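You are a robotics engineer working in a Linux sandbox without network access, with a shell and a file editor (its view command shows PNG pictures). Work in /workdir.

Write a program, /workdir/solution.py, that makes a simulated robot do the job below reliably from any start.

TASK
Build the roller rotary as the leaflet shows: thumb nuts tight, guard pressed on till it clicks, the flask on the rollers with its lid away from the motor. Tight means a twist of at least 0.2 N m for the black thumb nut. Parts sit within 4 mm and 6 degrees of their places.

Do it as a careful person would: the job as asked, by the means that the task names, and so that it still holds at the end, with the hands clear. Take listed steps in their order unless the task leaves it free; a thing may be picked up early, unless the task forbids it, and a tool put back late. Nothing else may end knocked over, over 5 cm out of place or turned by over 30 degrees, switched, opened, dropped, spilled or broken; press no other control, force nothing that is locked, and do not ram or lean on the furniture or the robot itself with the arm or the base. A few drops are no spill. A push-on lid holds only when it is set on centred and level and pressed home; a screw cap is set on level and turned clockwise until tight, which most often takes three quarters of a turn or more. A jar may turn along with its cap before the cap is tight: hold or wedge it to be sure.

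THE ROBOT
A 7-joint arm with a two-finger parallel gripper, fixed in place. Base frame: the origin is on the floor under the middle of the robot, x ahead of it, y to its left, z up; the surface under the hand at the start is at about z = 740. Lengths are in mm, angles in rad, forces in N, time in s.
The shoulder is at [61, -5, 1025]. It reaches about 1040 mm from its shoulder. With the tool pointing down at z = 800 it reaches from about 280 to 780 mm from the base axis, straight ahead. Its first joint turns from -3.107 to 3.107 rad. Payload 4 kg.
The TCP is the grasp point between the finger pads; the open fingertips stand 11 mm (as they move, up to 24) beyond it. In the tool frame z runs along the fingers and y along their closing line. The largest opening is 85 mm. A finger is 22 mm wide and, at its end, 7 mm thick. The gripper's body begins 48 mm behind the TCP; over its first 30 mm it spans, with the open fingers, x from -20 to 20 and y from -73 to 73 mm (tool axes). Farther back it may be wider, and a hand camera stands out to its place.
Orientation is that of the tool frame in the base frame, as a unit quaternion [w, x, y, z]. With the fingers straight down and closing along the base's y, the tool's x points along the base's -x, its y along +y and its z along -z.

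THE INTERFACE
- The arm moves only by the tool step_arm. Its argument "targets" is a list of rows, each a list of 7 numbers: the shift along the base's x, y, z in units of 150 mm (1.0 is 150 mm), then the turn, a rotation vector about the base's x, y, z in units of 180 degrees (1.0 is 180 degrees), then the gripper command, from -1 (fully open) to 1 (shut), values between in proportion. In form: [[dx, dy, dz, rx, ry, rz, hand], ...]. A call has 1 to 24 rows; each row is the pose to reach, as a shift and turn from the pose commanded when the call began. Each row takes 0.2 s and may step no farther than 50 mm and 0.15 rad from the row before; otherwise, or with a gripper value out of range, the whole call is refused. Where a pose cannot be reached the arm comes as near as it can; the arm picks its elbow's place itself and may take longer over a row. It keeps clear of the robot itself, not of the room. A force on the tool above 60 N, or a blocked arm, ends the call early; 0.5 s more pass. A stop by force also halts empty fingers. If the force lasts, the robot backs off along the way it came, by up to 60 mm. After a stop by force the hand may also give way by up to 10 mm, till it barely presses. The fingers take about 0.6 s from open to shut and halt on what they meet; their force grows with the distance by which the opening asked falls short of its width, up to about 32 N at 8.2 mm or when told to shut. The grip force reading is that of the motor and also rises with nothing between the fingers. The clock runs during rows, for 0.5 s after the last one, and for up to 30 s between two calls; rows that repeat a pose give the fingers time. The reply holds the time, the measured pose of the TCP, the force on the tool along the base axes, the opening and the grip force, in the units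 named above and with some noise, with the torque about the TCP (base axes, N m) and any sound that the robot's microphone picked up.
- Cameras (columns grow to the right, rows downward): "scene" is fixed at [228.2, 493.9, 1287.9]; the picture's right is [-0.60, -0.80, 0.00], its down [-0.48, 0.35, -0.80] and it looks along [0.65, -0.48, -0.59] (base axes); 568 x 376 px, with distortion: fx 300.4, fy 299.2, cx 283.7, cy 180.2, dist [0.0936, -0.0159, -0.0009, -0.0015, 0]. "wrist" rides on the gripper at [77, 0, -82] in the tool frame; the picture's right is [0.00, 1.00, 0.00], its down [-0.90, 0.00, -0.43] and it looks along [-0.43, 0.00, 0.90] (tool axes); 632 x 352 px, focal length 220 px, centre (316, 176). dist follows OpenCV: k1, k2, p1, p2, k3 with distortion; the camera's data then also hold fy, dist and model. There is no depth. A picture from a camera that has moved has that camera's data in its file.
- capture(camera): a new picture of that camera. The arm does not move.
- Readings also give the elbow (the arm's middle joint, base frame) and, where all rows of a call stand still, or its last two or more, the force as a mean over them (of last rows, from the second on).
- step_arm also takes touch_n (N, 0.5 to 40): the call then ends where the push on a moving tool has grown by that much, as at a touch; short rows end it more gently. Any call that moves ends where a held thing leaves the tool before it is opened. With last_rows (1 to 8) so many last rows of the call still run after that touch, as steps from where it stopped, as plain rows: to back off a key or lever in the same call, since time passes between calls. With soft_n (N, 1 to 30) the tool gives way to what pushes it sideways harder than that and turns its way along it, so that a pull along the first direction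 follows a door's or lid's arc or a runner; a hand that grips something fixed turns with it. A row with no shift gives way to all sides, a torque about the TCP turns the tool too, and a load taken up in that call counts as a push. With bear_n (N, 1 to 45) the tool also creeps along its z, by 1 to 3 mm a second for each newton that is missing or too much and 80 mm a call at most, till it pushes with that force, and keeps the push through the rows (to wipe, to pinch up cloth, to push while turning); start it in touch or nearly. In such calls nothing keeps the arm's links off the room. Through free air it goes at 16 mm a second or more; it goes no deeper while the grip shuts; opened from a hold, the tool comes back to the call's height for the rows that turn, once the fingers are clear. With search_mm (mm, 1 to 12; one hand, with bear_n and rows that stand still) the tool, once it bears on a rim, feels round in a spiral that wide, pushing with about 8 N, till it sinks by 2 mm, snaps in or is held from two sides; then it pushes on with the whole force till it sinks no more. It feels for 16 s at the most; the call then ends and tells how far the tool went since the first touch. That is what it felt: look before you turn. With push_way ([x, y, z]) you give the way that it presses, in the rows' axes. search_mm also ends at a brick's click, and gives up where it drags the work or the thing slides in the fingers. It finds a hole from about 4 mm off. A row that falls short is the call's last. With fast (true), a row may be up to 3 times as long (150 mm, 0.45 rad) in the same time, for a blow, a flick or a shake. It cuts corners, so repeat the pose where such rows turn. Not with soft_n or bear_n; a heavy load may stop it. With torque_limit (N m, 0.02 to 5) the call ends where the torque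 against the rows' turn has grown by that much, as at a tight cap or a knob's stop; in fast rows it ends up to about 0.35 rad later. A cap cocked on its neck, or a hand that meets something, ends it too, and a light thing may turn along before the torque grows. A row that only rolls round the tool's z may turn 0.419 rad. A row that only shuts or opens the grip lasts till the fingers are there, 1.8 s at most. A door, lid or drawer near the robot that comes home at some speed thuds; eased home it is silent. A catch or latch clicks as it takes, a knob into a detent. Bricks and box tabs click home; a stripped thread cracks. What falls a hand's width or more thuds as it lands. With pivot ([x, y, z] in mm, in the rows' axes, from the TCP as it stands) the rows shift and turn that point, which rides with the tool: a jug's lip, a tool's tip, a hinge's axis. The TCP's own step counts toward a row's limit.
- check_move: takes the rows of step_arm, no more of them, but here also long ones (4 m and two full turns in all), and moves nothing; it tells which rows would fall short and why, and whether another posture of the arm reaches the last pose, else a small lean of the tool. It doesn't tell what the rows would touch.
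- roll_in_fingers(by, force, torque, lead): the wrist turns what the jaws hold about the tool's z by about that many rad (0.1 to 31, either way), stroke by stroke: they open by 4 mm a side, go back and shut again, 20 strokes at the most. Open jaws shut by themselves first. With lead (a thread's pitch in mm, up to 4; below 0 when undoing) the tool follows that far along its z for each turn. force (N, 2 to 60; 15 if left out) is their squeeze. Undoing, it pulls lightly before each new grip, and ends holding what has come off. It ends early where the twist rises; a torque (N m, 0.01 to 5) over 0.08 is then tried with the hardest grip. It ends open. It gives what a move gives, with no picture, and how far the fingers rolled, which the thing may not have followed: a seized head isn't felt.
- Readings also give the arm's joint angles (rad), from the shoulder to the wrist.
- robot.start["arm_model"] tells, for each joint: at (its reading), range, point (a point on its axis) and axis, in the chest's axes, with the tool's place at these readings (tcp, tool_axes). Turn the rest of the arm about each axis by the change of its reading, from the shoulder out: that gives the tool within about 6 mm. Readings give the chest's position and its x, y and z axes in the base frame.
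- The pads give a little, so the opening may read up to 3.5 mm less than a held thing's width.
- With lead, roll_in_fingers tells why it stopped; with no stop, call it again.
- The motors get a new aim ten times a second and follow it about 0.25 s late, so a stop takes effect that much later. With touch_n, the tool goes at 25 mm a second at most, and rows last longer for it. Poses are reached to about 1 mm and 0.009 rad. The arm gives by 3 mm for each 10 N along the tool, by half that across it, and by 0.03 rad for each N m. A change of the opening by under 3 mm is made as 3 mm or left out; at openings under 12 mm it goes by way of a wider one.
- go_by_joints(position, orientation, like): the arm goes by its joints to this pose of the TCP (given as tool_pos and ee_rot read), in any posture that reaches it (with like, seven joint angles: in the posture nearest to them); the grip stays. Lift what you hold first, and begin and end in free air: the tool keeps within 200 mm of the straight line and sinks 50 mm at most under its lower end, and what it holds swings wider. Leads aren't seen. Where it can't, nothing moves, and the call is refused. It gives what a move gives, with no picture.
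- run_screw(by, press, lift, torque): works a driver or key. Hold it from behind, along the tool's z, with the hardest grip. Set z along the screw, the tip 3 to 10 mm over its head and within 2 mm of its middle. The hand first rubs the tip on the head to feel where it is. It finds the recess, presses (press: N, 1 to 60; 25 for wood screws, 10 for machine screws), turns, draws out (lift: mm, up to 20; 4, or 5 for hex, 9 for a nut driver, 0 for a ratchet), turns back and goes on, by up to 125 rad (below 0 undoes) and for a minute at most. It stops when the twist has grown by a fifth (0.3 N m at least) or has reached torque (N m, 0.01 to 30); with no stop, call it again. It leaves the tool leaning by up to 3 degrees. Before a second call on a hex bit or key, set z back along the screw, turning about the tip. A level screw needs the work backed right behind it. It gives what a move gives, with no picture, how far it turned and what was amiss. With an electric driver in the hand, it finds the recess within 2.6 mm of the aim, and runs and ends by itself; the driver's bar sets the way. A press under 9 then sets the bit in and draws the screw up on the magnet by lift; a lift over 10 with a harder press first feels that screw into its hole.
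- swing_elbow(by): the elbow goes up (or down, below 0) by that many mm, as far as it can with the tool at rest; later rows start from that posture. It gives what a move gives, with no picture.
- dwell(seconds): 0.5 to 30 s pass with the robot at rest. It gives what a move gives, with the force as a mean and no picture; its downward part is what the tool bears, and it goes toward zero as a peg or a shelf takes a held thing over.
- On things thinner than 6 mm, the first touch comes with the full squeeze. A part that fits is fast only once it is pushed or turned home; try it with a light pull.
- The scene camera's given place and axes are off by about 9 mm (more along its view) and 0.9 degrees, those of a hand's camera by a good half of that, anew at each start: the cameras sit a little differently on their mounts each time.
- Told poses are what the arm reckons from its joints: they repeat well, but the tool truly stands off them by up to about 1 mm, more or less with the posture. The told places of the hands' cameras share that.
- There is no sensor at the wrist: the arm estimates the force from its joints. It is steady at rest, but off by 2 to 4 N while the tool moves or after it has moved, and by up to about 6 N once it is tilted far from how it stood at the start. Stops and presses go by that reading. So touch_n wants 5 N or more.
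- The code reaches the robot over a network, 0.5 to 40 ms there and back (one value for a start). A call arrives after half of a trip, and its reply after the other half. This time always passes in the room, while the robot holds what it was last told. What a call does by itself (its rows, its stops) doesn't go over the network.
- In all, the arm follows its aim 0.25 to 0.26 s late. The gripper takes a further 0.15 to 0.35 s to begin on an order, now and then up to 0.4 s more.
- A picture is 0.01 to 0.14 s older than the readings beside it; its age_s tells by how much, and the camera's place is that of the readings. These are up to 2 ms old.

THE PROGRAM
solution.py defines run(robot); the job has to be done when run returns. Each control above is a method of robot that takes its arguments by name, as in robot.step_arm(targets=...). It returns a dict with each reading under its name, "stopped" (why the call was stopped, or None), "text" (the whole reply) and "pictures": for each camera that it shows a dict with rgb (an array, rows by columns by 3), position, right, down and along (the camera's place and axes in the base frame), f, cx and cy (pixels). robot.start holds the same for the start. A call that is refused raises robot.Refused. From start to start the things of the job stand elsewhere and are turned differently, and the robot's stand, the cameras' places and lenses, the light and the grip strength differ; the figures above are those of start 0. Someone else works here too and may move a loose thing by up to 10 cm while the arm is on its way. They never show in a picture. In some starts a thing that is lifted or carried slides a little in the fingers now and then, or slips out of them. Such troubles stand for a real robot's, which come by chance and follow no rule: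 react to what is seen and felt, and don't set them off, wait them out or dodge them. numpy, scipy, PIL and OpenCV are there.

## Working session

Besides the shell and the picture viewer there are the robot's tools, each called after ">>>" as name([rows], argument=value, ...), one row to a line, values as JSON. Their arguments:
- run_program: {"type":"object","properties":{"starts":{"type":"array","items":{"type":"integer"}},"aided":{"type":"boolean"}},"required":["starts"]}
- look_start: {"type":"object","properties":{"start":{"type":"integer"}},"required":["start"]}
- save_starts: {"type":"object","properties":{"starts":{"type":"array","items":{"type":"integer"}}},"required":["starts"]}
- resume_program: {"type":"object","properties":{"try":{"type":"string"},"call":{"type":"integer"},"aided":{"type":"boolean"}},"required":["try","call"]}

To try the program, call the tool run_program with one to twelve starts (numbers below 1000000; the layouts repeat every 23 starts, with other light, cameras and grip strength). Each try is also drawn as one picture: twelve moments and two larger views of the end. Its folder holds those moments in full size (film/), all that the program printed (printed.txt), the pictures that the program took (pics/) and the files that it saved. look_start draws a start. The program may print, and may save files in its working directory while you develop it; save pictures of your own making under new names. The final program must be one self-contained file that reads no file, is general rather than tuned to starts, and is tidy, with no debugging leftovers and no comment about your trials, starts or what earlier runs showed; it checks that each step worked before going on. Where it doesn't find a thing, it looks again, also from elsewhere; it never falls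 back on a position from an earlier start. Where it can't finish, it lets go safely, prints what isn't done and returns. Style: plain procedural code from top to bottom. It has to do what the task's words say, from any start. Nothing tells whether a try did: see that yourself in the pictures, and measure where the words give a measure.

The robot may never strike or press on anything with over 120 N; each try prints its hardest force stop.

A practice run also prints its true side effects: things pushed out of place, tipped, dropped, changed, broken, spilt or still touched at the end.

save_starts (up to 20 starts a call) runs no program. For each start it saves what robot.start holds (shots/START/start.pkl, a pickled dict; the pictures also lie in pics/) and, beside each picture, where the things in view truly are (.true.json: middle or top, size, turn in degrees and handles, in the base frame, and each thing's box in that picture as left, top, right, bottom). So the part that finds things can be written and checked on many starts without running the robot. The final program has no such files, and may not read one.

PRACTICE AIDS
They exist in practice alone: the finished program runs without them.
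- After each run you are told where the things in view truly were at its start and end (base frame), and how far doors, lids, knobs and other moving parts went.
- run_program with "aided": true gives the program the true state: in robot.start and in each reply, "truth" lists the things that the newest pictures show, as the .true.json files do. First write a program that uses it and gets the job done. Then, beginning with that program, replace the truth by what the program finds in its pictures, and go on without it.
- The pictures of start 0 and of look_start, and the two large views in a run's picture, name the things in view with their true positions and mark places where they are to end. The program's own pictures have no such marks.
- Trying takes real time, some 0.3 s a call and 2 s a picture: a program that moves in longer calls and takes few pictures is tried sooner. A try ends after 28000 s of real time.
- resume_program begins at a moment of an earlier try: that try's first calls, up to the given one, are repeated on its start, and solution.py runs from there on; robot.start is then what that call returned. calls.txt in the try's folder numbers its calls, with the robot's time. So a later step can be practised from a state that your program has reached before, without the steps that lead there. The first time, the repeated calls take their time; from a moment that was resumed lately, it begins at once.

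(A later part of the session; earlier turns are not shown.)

```bash
cd /workdir && ls && wc -l src/*.py dev/*.py && cat build.py && cat src/a_geom.py src/b_parts.py
```

```text
build.py
dev
pics
runs
shots
solution.py
src
start0
  173 src/a_geom.py
  122 src/b_parts.py
  175 src/c_vision.py
  113 src/d_arm.py
  228 src/e_find.py
  174 src/f_plan.py
   88 src/g_look.py
  173 src/h_handle.py
  113 src/i_job.py
   31 dev/base.py
    3 dev/data.py
   60 dev/env.py
    8 dev/held.py
   10 dev/kin.py
   13 dev/lay.py
   20 dev/m1.py
   15 dev/m2.py
   58 dev/m3.py
   30 dev/meas.py
   11 dev/mont.py
   20 dev/p1.py
   23 dev/p2.py
   13 dev/rect.py
   10 dev/resume.py
    8 dev/show.py
    5 dev/sv.py
   27 dev/t1.py
    8 dev/t2.py
   32 dev/t3.py
   20 dev/t4.py
   28 dev/t5.py
   12 dev/t6.py
    6 dev/t7.py
   14 dev/tab.py
   38 dev/tracing.py
   26 dev/x.py
 1908 total
"""build.py dev|final: joins src/*.py into solution.py"""
import glob,re,sys
parts=[open(f).read().strip('\n') for f in sorted(glob.glob('/workdir/src/*.py'))]
if sys.argv[1]=='dev':
    parts.insert(1,open('/workdir/dev/tracing.py').read())
    parts+=[open(f).read() for f in sys.argv[2:]]
text='\n\n\n'.join(parts)+'\n'
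if sys.argv[1]=='dev': text+='\n_run=run\ndef run(robot): _run(_Spy(robot))\n'
if sys.argv[1]=='final':
    text=re.sub(r'(?m)^ *trace(_view)?\(.*\n','',text)
compile(text,'solution.py','exec')
open('/workdir/solution.py','w').write(text)
print(len(text.split('\n')),'lines')
import functools
import itertools
from types import SimpleNamespace

import cv2
import numpy as np
from scipy.sparse.csgraph import dijkstra
from scipy.spatial.transform import Rotation

X, Y, Z = np.eye(3)
DEG = np.pi / 180


class Trouble(Exception):
    """A step did not work out; the message tells what was seen or felt."""


now = SimpleNamespace()  # the robot, its newest readings, and what is known of the room


# ---------------------------------------------------------------- poses (4 x 4, mm)

def pose(xyz=(0, 0, 0), turn=(0, 0, 0)):
    """A pose from a place and a rotation vector or matrix."""
    out = np.eye(4)
    turn = np.asarray(turn, float)
    out[:3, :3] = turn if turn.ndim == 2 else cv2.Rodrigues(turn)[0]
    out[:3, 3] = xyz
    return out


def inverse(frame):
    return pose(-frame[:3, :3].T @ frame[:3, 3], frame[:3, :3].T)


def apply(frame, points):
    return np.asarray(points, float) @ frame[:3, :3].T + frame[:3, 3]


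def shifted(frame, by):
    return pose(by) @ frame


def unit(vectors):
    return vectors / np.maximum(np.linalg.norm(vectors, axis=-1, keepdims=True), 1e-9)


def turn_between(start, end):
    return Rotation.from_matrix(end[:3, :3] @ start[:3, :3].T).as_rotvec()


def distance(a, b):
    return float(np.linalg.norm(a[:3, 3] - b[:3, 3]))


def heading(frame):
    return float(np.arctan2(frame[1, 0], frame[0, 0]))


def wrap(angle):
    return (angle + np.pi) % (2 * np.pi) - np.pi


# ---------------------------------------------------------------- shapes made of convex solids

def loft(ring_a, ring_b, colour):
    """The convex solid between two rings of corners: its faces, and the edges between them."""
    a, b = np.array(ring_a, float), np.array(ring_b, float)
    n = len(a)
    middle = (a.mean(0) + b.mean(0)) / 2
    faces = [np.array([a[i], a[(i + 1) % n], b[(i + 1) % n], b[i]]) for i in range(n)] + [a, b]
    normals = unit(np.array([np.cross(f[1] - f[0], f[2] - f[1]) for f in faces]))
    normals *= np.sign([m @ (f[0] - middle) for m, f in zip(normals, faces)])[:, None]
    planes = np.c_[normals, [-m @ f[0] for m, f in zip(normals, faces)]]
    edges = []
    for i in range(n):
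        edges += [(a[i], b[i], i - 1 if i else n - 1, i), (a[i], a[(i + 1) % n], i, n), (b[i], b[(i + 1) % n], i, n + 1)]
    return SimpleNamespace(planes=planes, faces=faces, edges=edges, colour=colour, corners=np.vstack([a, b]))


def prism(axis, outline, low, high, colour):
    """An outline in the two other axes, drawn out along one axis."""
    return loft(np.insert(np.array(outline, float), axis, low, 1), np.insert(np.array(outline, float), axis, high, 1), colour)


def box(xs, ys, zs, colour):
    return prism(2, [(xs[0], ys[0]), (xs[1], ys[0]), (xs[1], ys[1]), (xs[0], ys[1])], *zs, colour)


def rod(axis, span, radii, colour, at=(0, 0), sides=24):
    """A cylinder or cut cone along one axis."""
    angles = np.arange(sides) * 2 * np.pi / sides
    circle = np.c_[np.cos(angles), np.sin(angles)] * (2 / (1 + np.cos(np.pi / sides)))
    rings = [np.insert(circle * r + at, axis, s, 1) for s, r in zip(span, np.broadcast_to(radii, 2))]
    return loft(*rings, colour)


def depth_in(solid, points):
    """How far points lie inside a solid; below 0 outside."""
    return -(points @ solid.planes[:, :3].T + solid.planes[:, 3]).max(1)


def hull(solids):
    """A body that is good for telling what it hides or touches."""
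    corners = np.vstack([s.corners for s in solids])
    return SimpleNamespace(solids=solids, corners=corners, radius=np.linalg.norm(corners, axis=1).max(),
                           planes=np.vstack([s.planes for s in solids]),
                           firsts=np.cumsum([0] + [len(s.planes) for s in solids[:-1]]))


def shape(solids, holes=(), pitch=3.0):
    """Sample a body's edges and skin. A hole is (axis, place along it, centre, radius, side it opens to)."""
    edges, skin, colours = [], [], []
    for solid in solids:
        rows, patches = [], []
        for a, b, i, j in solid.edges:
            count = max(1, round(np.linalg.norm(b - a) / pitch))
            rest = np.r_[unit(b - a), solid.planes[i, :3], solid.planes[j, :3]]
            rows += [np.r_[a + (b - a) * (k + 0.5) / count, rest] for k in range(count)]
        for face, plane in zip(solid.faces, solid.planes):
            if len(face) == 4:
                u, v = [(np.arange(n) + 0.5) / n for n in
                        (max(1, round(np.linalg.norm(face[k] - face[0]) / (1.5 * pitch))) for k in (1, 3))]
                u, v = [g.reshape(-1, 1) for g in np.meshgrid(u, v)]
                points = (face[0] * (1 - u) + face[1] * u) * (1 - v) + (face[3] * (1 - u) + face[2] * u) * v
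            else:
                points = np.vstack([face.mean(0) + (face[::2] - face.mean(0)) * k for k in (0.45, 0.8)])
            patches.append(np.c_[points, np.tile(plane[:3], (len(points), 1))])
        rows, patches = np.array(rows), np.vstack(patches)
        for other in solids:
            if other is not solid:
                seam = -0.05 if other.colour == solid.colour else 0.05
                rows = rows[depth_in(other, rows[:, :3]) < seam]
                patches = patches[depth_in(other, patches[:, :3]) < -0.05]
        edges.append(rows)
        skin.append(patches)
        colours += [solid.colour] * len(patches)
    skin, colours = np.vstack(skin), np.array(colours)
    for axis, level, centre, radius, side in holes:
        angles = np.arange(16) * np.pi / 8
        circle = np.c_[np.cos(angles), np.sin(angles)]
        normal = np.tile(np.eye(3)[axis] * side, (16, 1))
        edges.append(np.c_[np.insert(circle * radius + centre, axis, level, 1),
                           np.insert(circle[:, ::-1] * (-1, 1), axis, 0, 1), normal, normal * 0.5])
        keep = np.linalg.norm(skin[:, :3] - np.insert(np.array(centre, float), axis, level), axis=1) > radius + 1
        skin, colours = skin[keep], colours[keep]
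    edges = np.vstack(edges)
    body = hull(solids)
    body.points, body.tangents, body.left, body.right = np.split(edges, 4, axis=1)
    body.crease = (body.left * body.right).sum(1) < 0.8
    body.skin, body.skin_normals, body.colours = skin[:, :3], skin[:, 3:], colours
    body.cloud = np.vstack([body.corners, body.points[::2], body.skin[::2]])
    return body


def hidden(points, eye, body, grow=-0.25):
    """Which points the body hides from the eye, all in the body's axes."""
    if not len(points):
        return np.zeros(0, bool)
    a = points @ body.planes[:, :3].T + body.planes[:, 3] - grow
    b = body.planes[:, :3] @ eye + body.planes[:, 3] - grow
    cross = a / np.where(np.abs(a - b) < 1e-9, 1e-9, a - b)
    enter = np.maximum.reduceat(np.where(a > 0, np.where(b > 0, 2, cross), 0), body.firsts, axis=1)
    leave = np.minimum.reduceat(np.where((a <= 0) & (b > 0), cross, 1), body.firsts, axis=1)
    return (enter < leave).any(1)


def inside(points, body, margin=0.0):
    """Which points, in the body's axes, lie in the body or within the margin of it."""
    if not len(points):
        return np.zeros(0, bool)
    gaps = np.maximum.reduceat(points @ body.planes[:, :3].T + body.planes[:, 3], body.firsts, axis=1)
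    return gaps.min(1) < margin
# ---------------------------------------------------------------- the parts

TABLE = 740.0
PLATE_TOP, STUD_TOP, STUD_XS, STUD_Y = 12.0, 80.4, (-47.4, 116.8), 43.0
POCKET_X, CLIP_X, ROLLER_Y, ROLLER_Z = -109.5, -74.4, 21.0, 53.0
BOTH = (-1, 1)


def base_shape():
    solids = [box((-140, 140), (-59, 59), (0, 11.4), "pale")]
    for s in BOTH:
        solids += [box((POCKET_X - 16, POCKET_X + 16), (s * 22, s * 25.3), (11.4, 20.8), "dark"),
                   box((POCKET_X + s * 20.7, POCKET_X + s * 23.7), (-14, 14), (11.4, 20.8), "dark"),
                   box((CLIP_X - 11, CLIP_X + 11), (s * 47.2, s * 50.4), (11.4, 19), "dark")]
        solids += [box((CLIP_X + t * 12.1, CLIP_X + t * 14.3), (s * 41.6, s * 50.4), (11.4, 19.3), "dark") for t in BOTH]
        for x in STUD_XS:
            solids += [rod(2, (11.4, 77.4), 3.8, "steel", (x, s * STUD_Y), 12),
                       rod(2, (77.4, STUD_TOP), (3.8, 3), "steel", (x, s * STUD_Y), 12)]
    return shape(solids, pitch=4.0)


def block_shape():
    solids = [box((-54, 54), (-10, 10), (0, 36.6), "red"),
              prism(1, [(-16.4, 36.6), (16.4, 36.6), (16.4, 47), (13.5, 50), (-13.5, 50), (-16.4, 47)], -10, 10, "red")]
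    solids += [prism(1, [(s * 25.6, 36.6), (s * 54, 36.6), (s * 54, 50), (s * 28.5, 50), (s * 25.6, 47)], -10, 10, "red")
               for s in BOTH]
    return shape(solids, [(2, z, (s * STUD_Y, 0), 4.4, side) for s in BOTH for z, side in ((0, -1), (50, 1))])


def motor_shape():
    core = [(-20.8, -17), (-17, -20.8), (17, -20.8), (20.8, -17), (20.8, 17), (17, 20.8), (-17, 20.8), (-20.8, 17)]
    return shape([box((s * 12.5, s * 19.5), (-20.7, 20.7), (-20.7, 20.7), "grey") for s in BOTH] +
                 [prism(0, core, -12.5, 12.5, "dark"), rod(0, (19.5, 31.6), 2.3, "steel", sides=8),
                  rod(0, (31.6, 43.7), 10.2, "brass")])


@functools.cache
def hand_shape(opening):
    """The gripper, its camera and the wrist, in the tool's axes."""
    half, tip = opening / 2, fingertip(opening)
    solids = []
    for s in BOTH:
        links = [(half - 1, tip - 37), (half + 32, tip - 37), (76, -65), (76, -95), (5, -95), (min(half - 2, 12), -55)]
        solids += [box((-11, 11), (s * half, s * (half + 7.5)), (tip - 38, tip), "dark"),
                   box((-11, 11), (s * (half + 7.5), s * (half + 12)), (tip - 38, tip - 9), "dark"),
                   prism(0, [(s * y, z) for y, z in links], -20, 20, "dark")]
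    solids += [box((-20, 20), (-40, 40), (-90, -48), "dark"), rod(2, (-360, -86), 45, "dark", sides=8),
               box((35, 103), (-15, 15), (-120, -73), "dark"), box((-63, -30), (-19, 19), (-118, -68), "dark"),
               box((30, 88), (-46, 46), (-170, -132), "dark")]
    return hull(solids)


def fingertip(opening):
    """How far the fingertips stand beyond the TCP."""
    return float(np.sqrt(57.15 ** 2 - (opening / 2 - 5.4) ** 2) - 32.7)


SHAPES = {
    "base": base_shape(),
    "motor": motor_shape(),
    "block": block_shape(),
    "roller": shape([rod(0, (-100.6, -90.6), 18, "orange"), rod(0, (-90.6, 103.5), 4, "steel", sides=12),
                     rod(0, (-59.6, 79.4), 11.8, "blue")]),
    "bar": shape([box((-53.8, 53.8), (-9.9, 9.9), (-5, 5), "grey")],
                 [(2, 5 * side, (s * STUD_Y, 0), 4.4, side) for s in BOTH for side in BOTH]),
    "nut": shape([rod(2, (0, 8.8), 8, "dark"), rod(2, (8.8, 20.3), 13, "dark")], [(2, 20.5, (0, 0), 3.9, 1), (2, 0, (0, 0), 3.9, -1)]),
    "guard": shape([box((-11, 11), (-45.8, 45.8), (63, 66), "yellow"), box((-11, -8.3), (-42, 42), (28, 63), "yellow")] +
                   [box((-11, 11), (s * 42, s * 45.8), (0.5, 63), "yellow") for s in BOTH]),
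    "flask": shape([rod(0, (-54, -51), (24, 27), "steel"), rod(0, (-51, 27), 27, "steel"), rod(0, (27, 35), (27, 22), "steel"),
                    rod(0, (35, 39), (22, 14), "steel"), rod(0, (39, 54), 14, "dark")]),
    "rest": shape([box((-55, 55), (-95, 95), (0, 5), "wood"), box((-41, -31), (-95, 95), (5, 14), "wood"),
                   box((19, 29), (-95, 95), (5, 14), "wood")], pitch=4.0),
    "leaflet": shape([prism(0, [(-96, 0), (96, 0), (58, 265), (56, 265)], -210, 210, "steel")], pitch=8.0),
}
SHAPES["rest"].cloud = shape([box((-55, 55), (-95, 95), (0, 5), "wood"), box((-41, 41), (-95, 95), (5, 18), "wood")]).cloud

# The ways that each kind can lie: which of its axes is up, and how high its origin is then. It is laid out in the first.
LYING = {
    "motor": [(Z, 21), (X, 19.5)],
    "block": [(Z, 0), (Y, 10), (-Z, 50), (X, 54)],
    "roller": [(Z, 18)],
    "bar": [(Z, 5), (Y, 10)],
    "nut": [(Z, 0), (-Z, 20.5), (X, 13)],
    "guard": [(X, 11), (Z, 0), (-X, 11), (-Z, 66), (Y, 46)],
    "flask": [(Z, 30), (X, 54)],
    "rest": [(Z, 0)],
}


def lying_pose(up, height):
    turn = X * np.pi if up[2] < 0 else np.cross(up, Z) * np.pi / 2
    return pose((0, 0, height), turn)


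def turns_about(axis, count):
    return [pose(turn=axis * 2 * np.pi * k / count) for k in range(count)]


# The turns that leave each kind looking and working the same.
ALIKE = {
    "motor": turns_about(X, 4),
    "block": turns_about(Z, 2),
    "roller": turns_about(X, 72),
    "bar": turns_about(Z, 2) + turns_about(X, 2)[1:] + turns_about(Y, 2)[1:],
    "nut": turns_about(Z, 24),
    "guard": [pose()],
    "flask": turns_about(X, 72),
}
AXES = {"roller": X, "flask": X, "nut": Z}  # of the round kinds

# Pinches: the point between the pads, the closing line, the width there, and how far the fingertips may pass the point.
PINCHES = {
    "motor": [((0, 0, 0), Y, 41.5, (6, 1))],
    "block": [((0, 0, 40), Y, 20, (5, 1)), ((0, 0, 25), Z, 50, (5, 1)), ((35, 0, 25), Z, 50, (3,)), ((35, 0, 30), Y, 20, (5,)),
              ((0, 0, 14), Y, 20, (3,))],
    "roller": [((5, 0, 0), Y, 23.6, (5, 3))],
    "bar": [((0, 0, 0), Y, 20, (2, 0.5, -1))],
    "nut": [((0, 0, 14.5), Y, 26, (5, 2))],
    "guard": [((0, 0, 63), X, 22, (2.5,))] + [((0, s * 44, z), Y, 4, (3, -1)) for s in BOTH for z in (24, 32, 50, 14)],
    "flask": [((-8, 0, 0), Y, 54, (9, 5)), ((17, 0, 0), Y, 54, (6, 3, 1)), ((-36, 0, 0), Y, 54, (6, 3, 1)),
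              ((23, 0, 0), Y, 54, (4, 2))],
}
```

```bash
cd /workdir && cat src/c_vision.py src/d_arm.py
```

```text
# ---------------------------------------------------------------- fitting shapes to pictures

def project(view, points):
    """Pixels of points that are given in the camera's axes."""
    return points[..., :2] / np.maximum(points[..., 2:], 1.0) * view.f + view.centre


def sample(image, pixels):
    flat = pixels.reshape(-1, pixels.shape[-2], 2).astype(np.float32)
    values = cv2.remap(image, flat, None, cv2.INTER_LINEAR, borderMode=cv2.BORDER_REPLICATE)
    return values.reshape(pixels.shape[:-1] + image.shape[2:])


def in_sight(view, seen, others):
    """Which points show in the picture. They and the others, a list of (body, pose), are in the camera's axes."""
    pixels = project(view, seen)
    good = (seen[:, 2] > 30) & (pixels > 3).all(1) & (pixels < view.size - 4).all(1)
    good[good] = view.clear[tuple(np.rint(pixels[good]).astype(int).T[::-1])]
    for other, where in others:
        middle = where[:3, 3]
        along = np.clip(seen @ middle / (seen * seen).sum(1), 0, 1)
        close = good & (np.linalg.norm(middle - along[:, None] * seen, axis=1) < other.radius)
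        if close.any():
            back = inverse(where)
            good[close] = ~hidden(apply(back, seen[close]), back[:3, 3], other)
    return good


def outline(view, body, placed, others=None):
    """The edges that a body shows to the camera: their points in its axes, their pixels and their normals in the picture.

    With others, only those are given that nothing hides and that lie in the picture.
    """
    eye = inverse(placed)[:3, 3]
    to_eye = unit(eye - body.points)
    left, right = (to_eye * body.left).sum(1), (to_eye * body.right).sum(1)
    index = np.flatnonzero((left * right < 0) | (body.crease & (np.minimum(left, right) > 0.12)))
    if others is not None:
        index = index[in_sight(view, apply(placed, body.points[index]), others)]
    index = index[~hidden(body.points[index], eye, body)]
    seen = apply(placed, body.points[index])
    pixels = project(view, seen)
    run = project(view, seen + body.tangents[index] @ placed[:3, :3].T) - pixels
    long = np.linalg.norm(run, axis=1) > 0.3 * view.f / np.linalg.norm(seen, axis=1)
    return body.points[index][long], pixels[long], unit(run[long])[:, ::-1] * (1, -1)


def find_edges(view, pixels, normals, reach):
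    """For each pixel, how far off the likeliest edge lies along its normal, and that edge's contrast."""
    if not len(pixels):
        return np.zeros(0), np.zeros(0)
    steps = np.arange(-reach - 1.5, reach + 1.6, 0.5)
    line = pixels[:, None] + steps[:, None] * normals[:, None]
    aside = normals[:, None, ::-1] * (1, -1)
    profile = sum(sample(view.image, line + k * aside) for k in (-1, 0, 1)) / 3
    change = np.linalg.norm(profile[:, 4:] - profile[:, :-4], axis=2)
    contrast = change / (np.linalg.norm(profile[:, 4:] + profile[:, :-4], axis=2) / 2 + 25)
    before, at, after, steps = change[:, :-2], change[:, 1:-1], change[:, 2:], steps[3:-3]
    contrast = contrast[:, 1:-1] * ((at >= before) & (at > after))
    best = (np.sqrt(contrast) * np.exp(-0.5 * (steps / reach) ** 2)).argmax(1)
    before, at, after, contrast = (a[np.arange(len(best)), best] for a in (before, at, after, contrast))
    return steps[best] + np.clip(0.25 * (after - before) / np.maximum(2 * at - before - after, 1e-6), -0.5, 0.5), contrast


def fit(sights, spread, reaches):
    """Find the numbers x for which the edges of sights(x) lie on those in the pictures.

    sights(x) lists (view, body, its pose in the camera's axes, others); spread is how far each number may stray.
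    Returns x and the share of the edges that was met.
    """
    spread = np.array(spread, float)
    x, met = np.zeros(len(spread)), 0.0
    for reach in reaches:
        marks = []
        for view, body, placed, others in sights(x * spread):
            points, pixels, normals = outline(view, body, placed, others)
            offset, contrast = find_edges(view, pixels, normals, reach)
            marks.append((points, normals, (pixels * normals).sum(1) + offset, np.clip((contrast - 0.03) / 0.12, 0, 1)))
        trust = np.concatenate([m[3] for m in marks])
        if len(trust) < 8:
            return x * spread, 0.0

        def misses(trial):
            return np.concatenate([(project(view, apply(placed, points)) * normals).sum(1) - goal for
                                   (view, _, placed, _), (points, normals, goal, _) in zip(sights(trial * spread), marks)])

        miss = misses(x)
        slope = np.array([misses(x + step) - miss for step in 1e-3 * np.eye(len(x))]).T / 1e-3
        step = np.zeros(len(x))
        for scale in (0.6 * reach, 0.3 * reach, 0.2 * reach, 0.2 * reach):
            weight = trust / (1 + ((miss + slope @ step) / scale) ** 2) / max(1.0, reach / 2) ** 2
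            step = -np.linalg.solve(slope.T * weight @ slope + np.eye(len(x)), slope.T * weight @ miss + x)
        x += step
        met = float(np.mean((np.abs(miss + slope @ step) < 0.9) * np.minimum(3 * trust, 1)))
    return x * spread, met


# ---------------------------------------------------------------- pictures

HUES = {"red": (0, 11, 0.4), "orange": (22, 12, 0.45), "yellow": (45, 13, 0.45), "brass": (38, 15, 0.3),
        "blue": (218, 15, 0.4), "wood": (30, 20, 0.14)}  # hue, its spread, least saturation
GREYS = {"dark": (0, 0.82), "grey": (1.05, 99), "steel": (0.6, 99), "pale": (0.9, 99)}  # brightness


def make_view(picture, opening):
    """A picture of the hand camera, with what is needed to compare shapes with it."""
    axes = Rotation.from_matrix(np.array([picture["right"], picture["down"], picture["along"]]).T).as_matrix()
    rgb = np.ascontiguousarray(picture["rgb"], np.uint8)
    view = SimpleNamespace(told=pose(picture["position"], axes), f=picture["f"], rgb=rgb, opening=opening,
                           centre=np.array([picture["cx"], picture["cy"]]) - 0.5, size=np.array(rgb.shape[1::-1]),
                           image=cv2.GaussianBlur(rgb.astype(np.float32), (0, 0), 0.6))
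    now.mounts.append(inverse(now.tool) @ view.told)
    now.mount = pose(np.mean(now.mounts, axis=0)[:3, 3], Rotation.from_matrix(np.array(now.mounts)[:, :3, :3]).mean().as_matrix())
    view.field = cv2.GaussianBlur(edge_field(view.image), (0, 0), 1.0)
    mask_hand(view)
    return view


def cover(view, mask, body, placed, margin):
    """Clear a mask where a body stands in the picture."""
    for solid in body.solids:
        seen = apply(placed, solid.corners)
        near, far = seen[seen[:, 2] < 10], seen[seen[:, 2] >= 10]
        cuts = [a + (b - a) * (10 - a[2]) / (b[2] - a[2]) for a in near for b in far]
        if len(far):
            ring = cv2.convexHull(np.rint(project(view, np.vstack([far] + cuts))).astype(np.int32))
            cv2.fillConvexPoly(mask, ring, 0)
            cv2.polylines(mask, [ring], True, 0, 2 * margin + 1)


def mask_hand(view):
    mask = np.ones(view.size[::-1], np.uint8)
    fingers = hull(hand_shape(view.opening).solids[:7])
    cover(view, mask, fingers, inverse(now.mount @ now.lens), 3 if now.calibrated else 20)
    view.clear = mask > 0


def camera(view):
    return view.told @ now.lens


def edge_field(image, floor=25):
    """Edges as vectors whose length is the edge's clearness and whose angle is twice its normal's."""
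    dx, dy = (cv2.Sobel(image, -1, k, 1 - k) / 4 for k in (1, 0))
    field = np.dstack([(dx * dx - dy * dy).sum(2), 2 * (dx * dy).sum(2)])
    size = np.maximum(np.linalg.norm(field, axis=2, keepdims=True), 1e-6)
    contrast = np.sqrt(size) / (np.linalg.norm(image, axis=2, keepdims=True) + floor)
    return field / size * np.clip((contrast - 0.03) / 0.15, 0, 1)


def has_colour(name, colours):
    """Which colours, given relative to the table's, go by this name."""
    hue, saturation, value = cv2.cvtColor(colours[None].astype(np.float32), cv2.COLOR_RGB2HSV)[0].T
    if name in HUES:
        middle, spread, least = HUES[name]
        return (np.abs(wrap((hue - middle) * DEG)) < spread * DEG) & (saturation > least)
    low, high = GREYS[name]
    return (saturation < 0.38) & (low < value) & (value < high)


def colour_share(views, body, places, others):
    """How much of a body has the right colour in the pictures, with each of its colours counting the same."""
    votes = {}
    for view, at, around in zip(views, places, others):
        facing = (unit(inverse(at)[:3, 3] - body.skin) * body.skin_normals).sum(1) > 0.35
        facing[facing] = in_sight(view, apply(at, body.skin[facing]), [*around, (body, at)])
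        if facing.sum() > 2:
            centre = apply(camera(view) @ at, body.corners.mean(0))
            angles = np.arange(32) * np.pi / 16
            ring = np.c_[centre[:2] + (body.radius + 8) * np.c_[np.cos(angles), np.sin(angles)], np.full(32, TABLE)]
            table = np.median(sample(view.image, project(view, apply(inverse(camera(view)), ring))), axis=0) + 1
            colours = sample(view.image, project(view, apply(at, body.skin[facing]))) / table
            for name in set(body.colours[facing]):
                votes.setdefault(name, []).extend(has_colour(name, colours[body.colours[facing] == name]))
    return float(np.mean([np.mean(v) for v in votes.values()])) if votes else 0.0
# ---------------------------------------------------------------- the arm

SHOULDER, UPPER_ARM, FOREARM, HAND_LENGTH = np.array([60.0, 0.0, 1024.8]), 420.8, 314.3, 309.5
MOST_BEND = 1.98  # of the wrist
DOWN = pose(turn=Y * np.pi)


def wrist_of(tools):
    return tools[..., :3, 3] - HAND_LENGTH * tools[..., :3, 2] - SHOULDER


def posture(tools):
    """The joint angles, with the elbow up, for one pose of the tool or an array of them."""
    wrist = wrist_of(tools)
    span = np.linalg.norm(wrist, axis=-1)
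    first = np.arctan2(wrist[..., 1], wrist[..., 0])
    elbow = np.arccos(np.clip((span ** 2 - UPPER_ARM ** 2 - FOREARM ** 2) / (2 * UPPER_ARM * FOREARM), -1, 1))
    second = np.arccos(wrist[..., 2] / span) - np.arctan2(FOREARM * np.sin(elbow), UPPER_ARM + FOREARM * np.cos(elbow))
    c, s, cp, sp = (f(a)[..., None] for a in (first, second + elbow) for f in (np.cos, np.sin))
    ahead, left, up = c * tools[..., 0, :3] + s * tools[..., 1, :3], c * tools[..., 1, :3] - s * tools[..., 0, :3], tools[..., 2, :3]
    across, along = cp * ahead - sp * up, sp * ahead + cp * up
    return np.stack([first, second, 0 * first, elbow, -np.arctan2(left[..., 2], across[..., 2]),
                     np.arccos(np.clip(along[..., 2], -1, 1)), -np.arctan2(-along[..., 1], along[..., 0])], -1)


def in_reach(tools, slack=3.0):
    wrist, angles = wrist_of(tools), np.abs(posture(tools))
    span = np.linalg.norm(wrist, axis=-1)
    return ((265 < span) & (span < UPPER_ARM + FOREARM - slack) & (wrist[..., 0] > 120) & (angles[..., 4] < 1.4) &
            (0.2 < angles[..., 5]) & (angles[..., 6] < 2.6))


def drawn_in(tool, slack=3.0):
    """The pose, moved level toward the robot as far as it takes to reach it."""
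    wrist = wrist_of(tool)
    excess = np.hypot(*wrist[:2]) - np.sqrt((UPPER_ARM + FOREARM - slack) ** 2 - wrist[2] ** 2)
    return shifted(tool, -unit(wrist * (1, 1, 0)) * max(excess, 0))


def upright(xyz, spin, lean=(0, 0, 0)):
    """A pose with the fingers down, spun about the vertical and then leaned by a rotation vector."""
    return pose(xyz, lean) @ pose(turn=Z * spin) @ DOWN


def spin_and_lean(tool):
    axis = np.cross(-Z, tool[:3, 2])
    lean = unit(axis) * np.arctan2(np.linalg.norm(axis), -tool[2, 2])
    return heading(pose(turn=-lean) @ tool @ DOWN), lean


def note(reply, aim=None):
    """Keep the newest readings, and the pose last commanded where that is known."""
    w, x, y, z = reply["ee_rot"]
    now.reply, now.tool = reply, pose(reply["tool_pos"], Rotation.from_quat([x, y, z, w]).as_matrix())
    now.aim = now.tool if aim is None or reply["stopped"] else aim
    return reply


def send(poses, **options):
    """Run the tool through poses. Tells whether it got to the end unstopped."""
    poses = [p for a, b in zip([now.aim, *poses], poses) for p in line(a, b, 48)]
    while poses:
        batch, poses = poses[:24], poses[24:]
        rows = [[*map(float, (p[:3, 3] - now.aim[:3, 3]) / 150), *map(float, turn_between(now.aim, p) / np.pi), now.grip]
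                for p in batch]
        note(now.robot.step_arm(targets=rows, **options), batch[-1])
        trace("send", len(batch), options, (now.tool - batch[-1])[:3, 3], turn_between(batch[-1], now.tool) * 1000, readings())
        if now.reply["stopped"]:
            return False
        if distance(now.tool, now.aim) > 15 and np.linalg.norm(now.reply["force"]) < 20:
            now.aim = now.tool
            return False
    return True


def line(start, end, stride):
    turn = turn_between(start, end)
    count = int(max(distance(start, end) / stride, np.linalg.norm(turn) / 0.14)) + 1
    return [pose(start[:3, 3] + (end - start)[:3, 3] * k, pose(turn=turn * k)[:3, :3] @ start[:3, :3])
            for k in np.arange(1, count + 1) / count]


def slide(end, stride=25, **options):
    """Move the tool straight to a pose. Tells whether it got there unstopped."""
    return send(line(now.aim, end, stride), **options)


def swing(start, end, straighten):
    """Poses from start to end that spin the hand the way round that its last joint allows; it may straighten up between."""
    (spin_a, lean_a), (spin_b, lean_b) = spin_and_lean(start), spin_and_lean(end)
    a, b = np.array(now.reply["joint angles"]), posture(end)
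    expected = b[0] + b[4] + b[6] - (a[0] + a[4] + a[6] - a[2] * np.cos(a[1]))
    spin = expected + wrap(spin_b - spin_a - expected)
    pace = 4 if straighten else 1
    tilt = pace * max(np.linalg.norm(lean_a), np.linalg.norm(lean_b)) if straighten else np.linalg.norm(lean_b - lean_a)
    count = int(max(distance(start, end) / 40, (abs(spin) + tilt) / 0.13)) + 1
    return [drawn_in(upright(start[:3, 3] + (end - start)[:3, 3] * k, spin_a + spin * k,
                             lean_a * max(0, 1 - pace * k) + lean_b * max(0, 1 - pace * (1 - k))))
            for k in np.arange(1, count + 1) / count]


def by_joints(tool):
    x, y, z, w = Rotation.from_matrix(tool[:3, :3]).as_quat().tolist()
    note(now.robot.go_by_joints(position=tool[:3, 3].tolist(), orientation=[w, x, y, z], like=posture(tool).tolist()))


def set_opening(width):
    now.grip = float(np.clip(1 - width / 42.5, -1, 1))
    send([now.aim] * 3)


def opening():
    return round(float(np.clip(now.reply["gripper_width"], 0, 85)))
```

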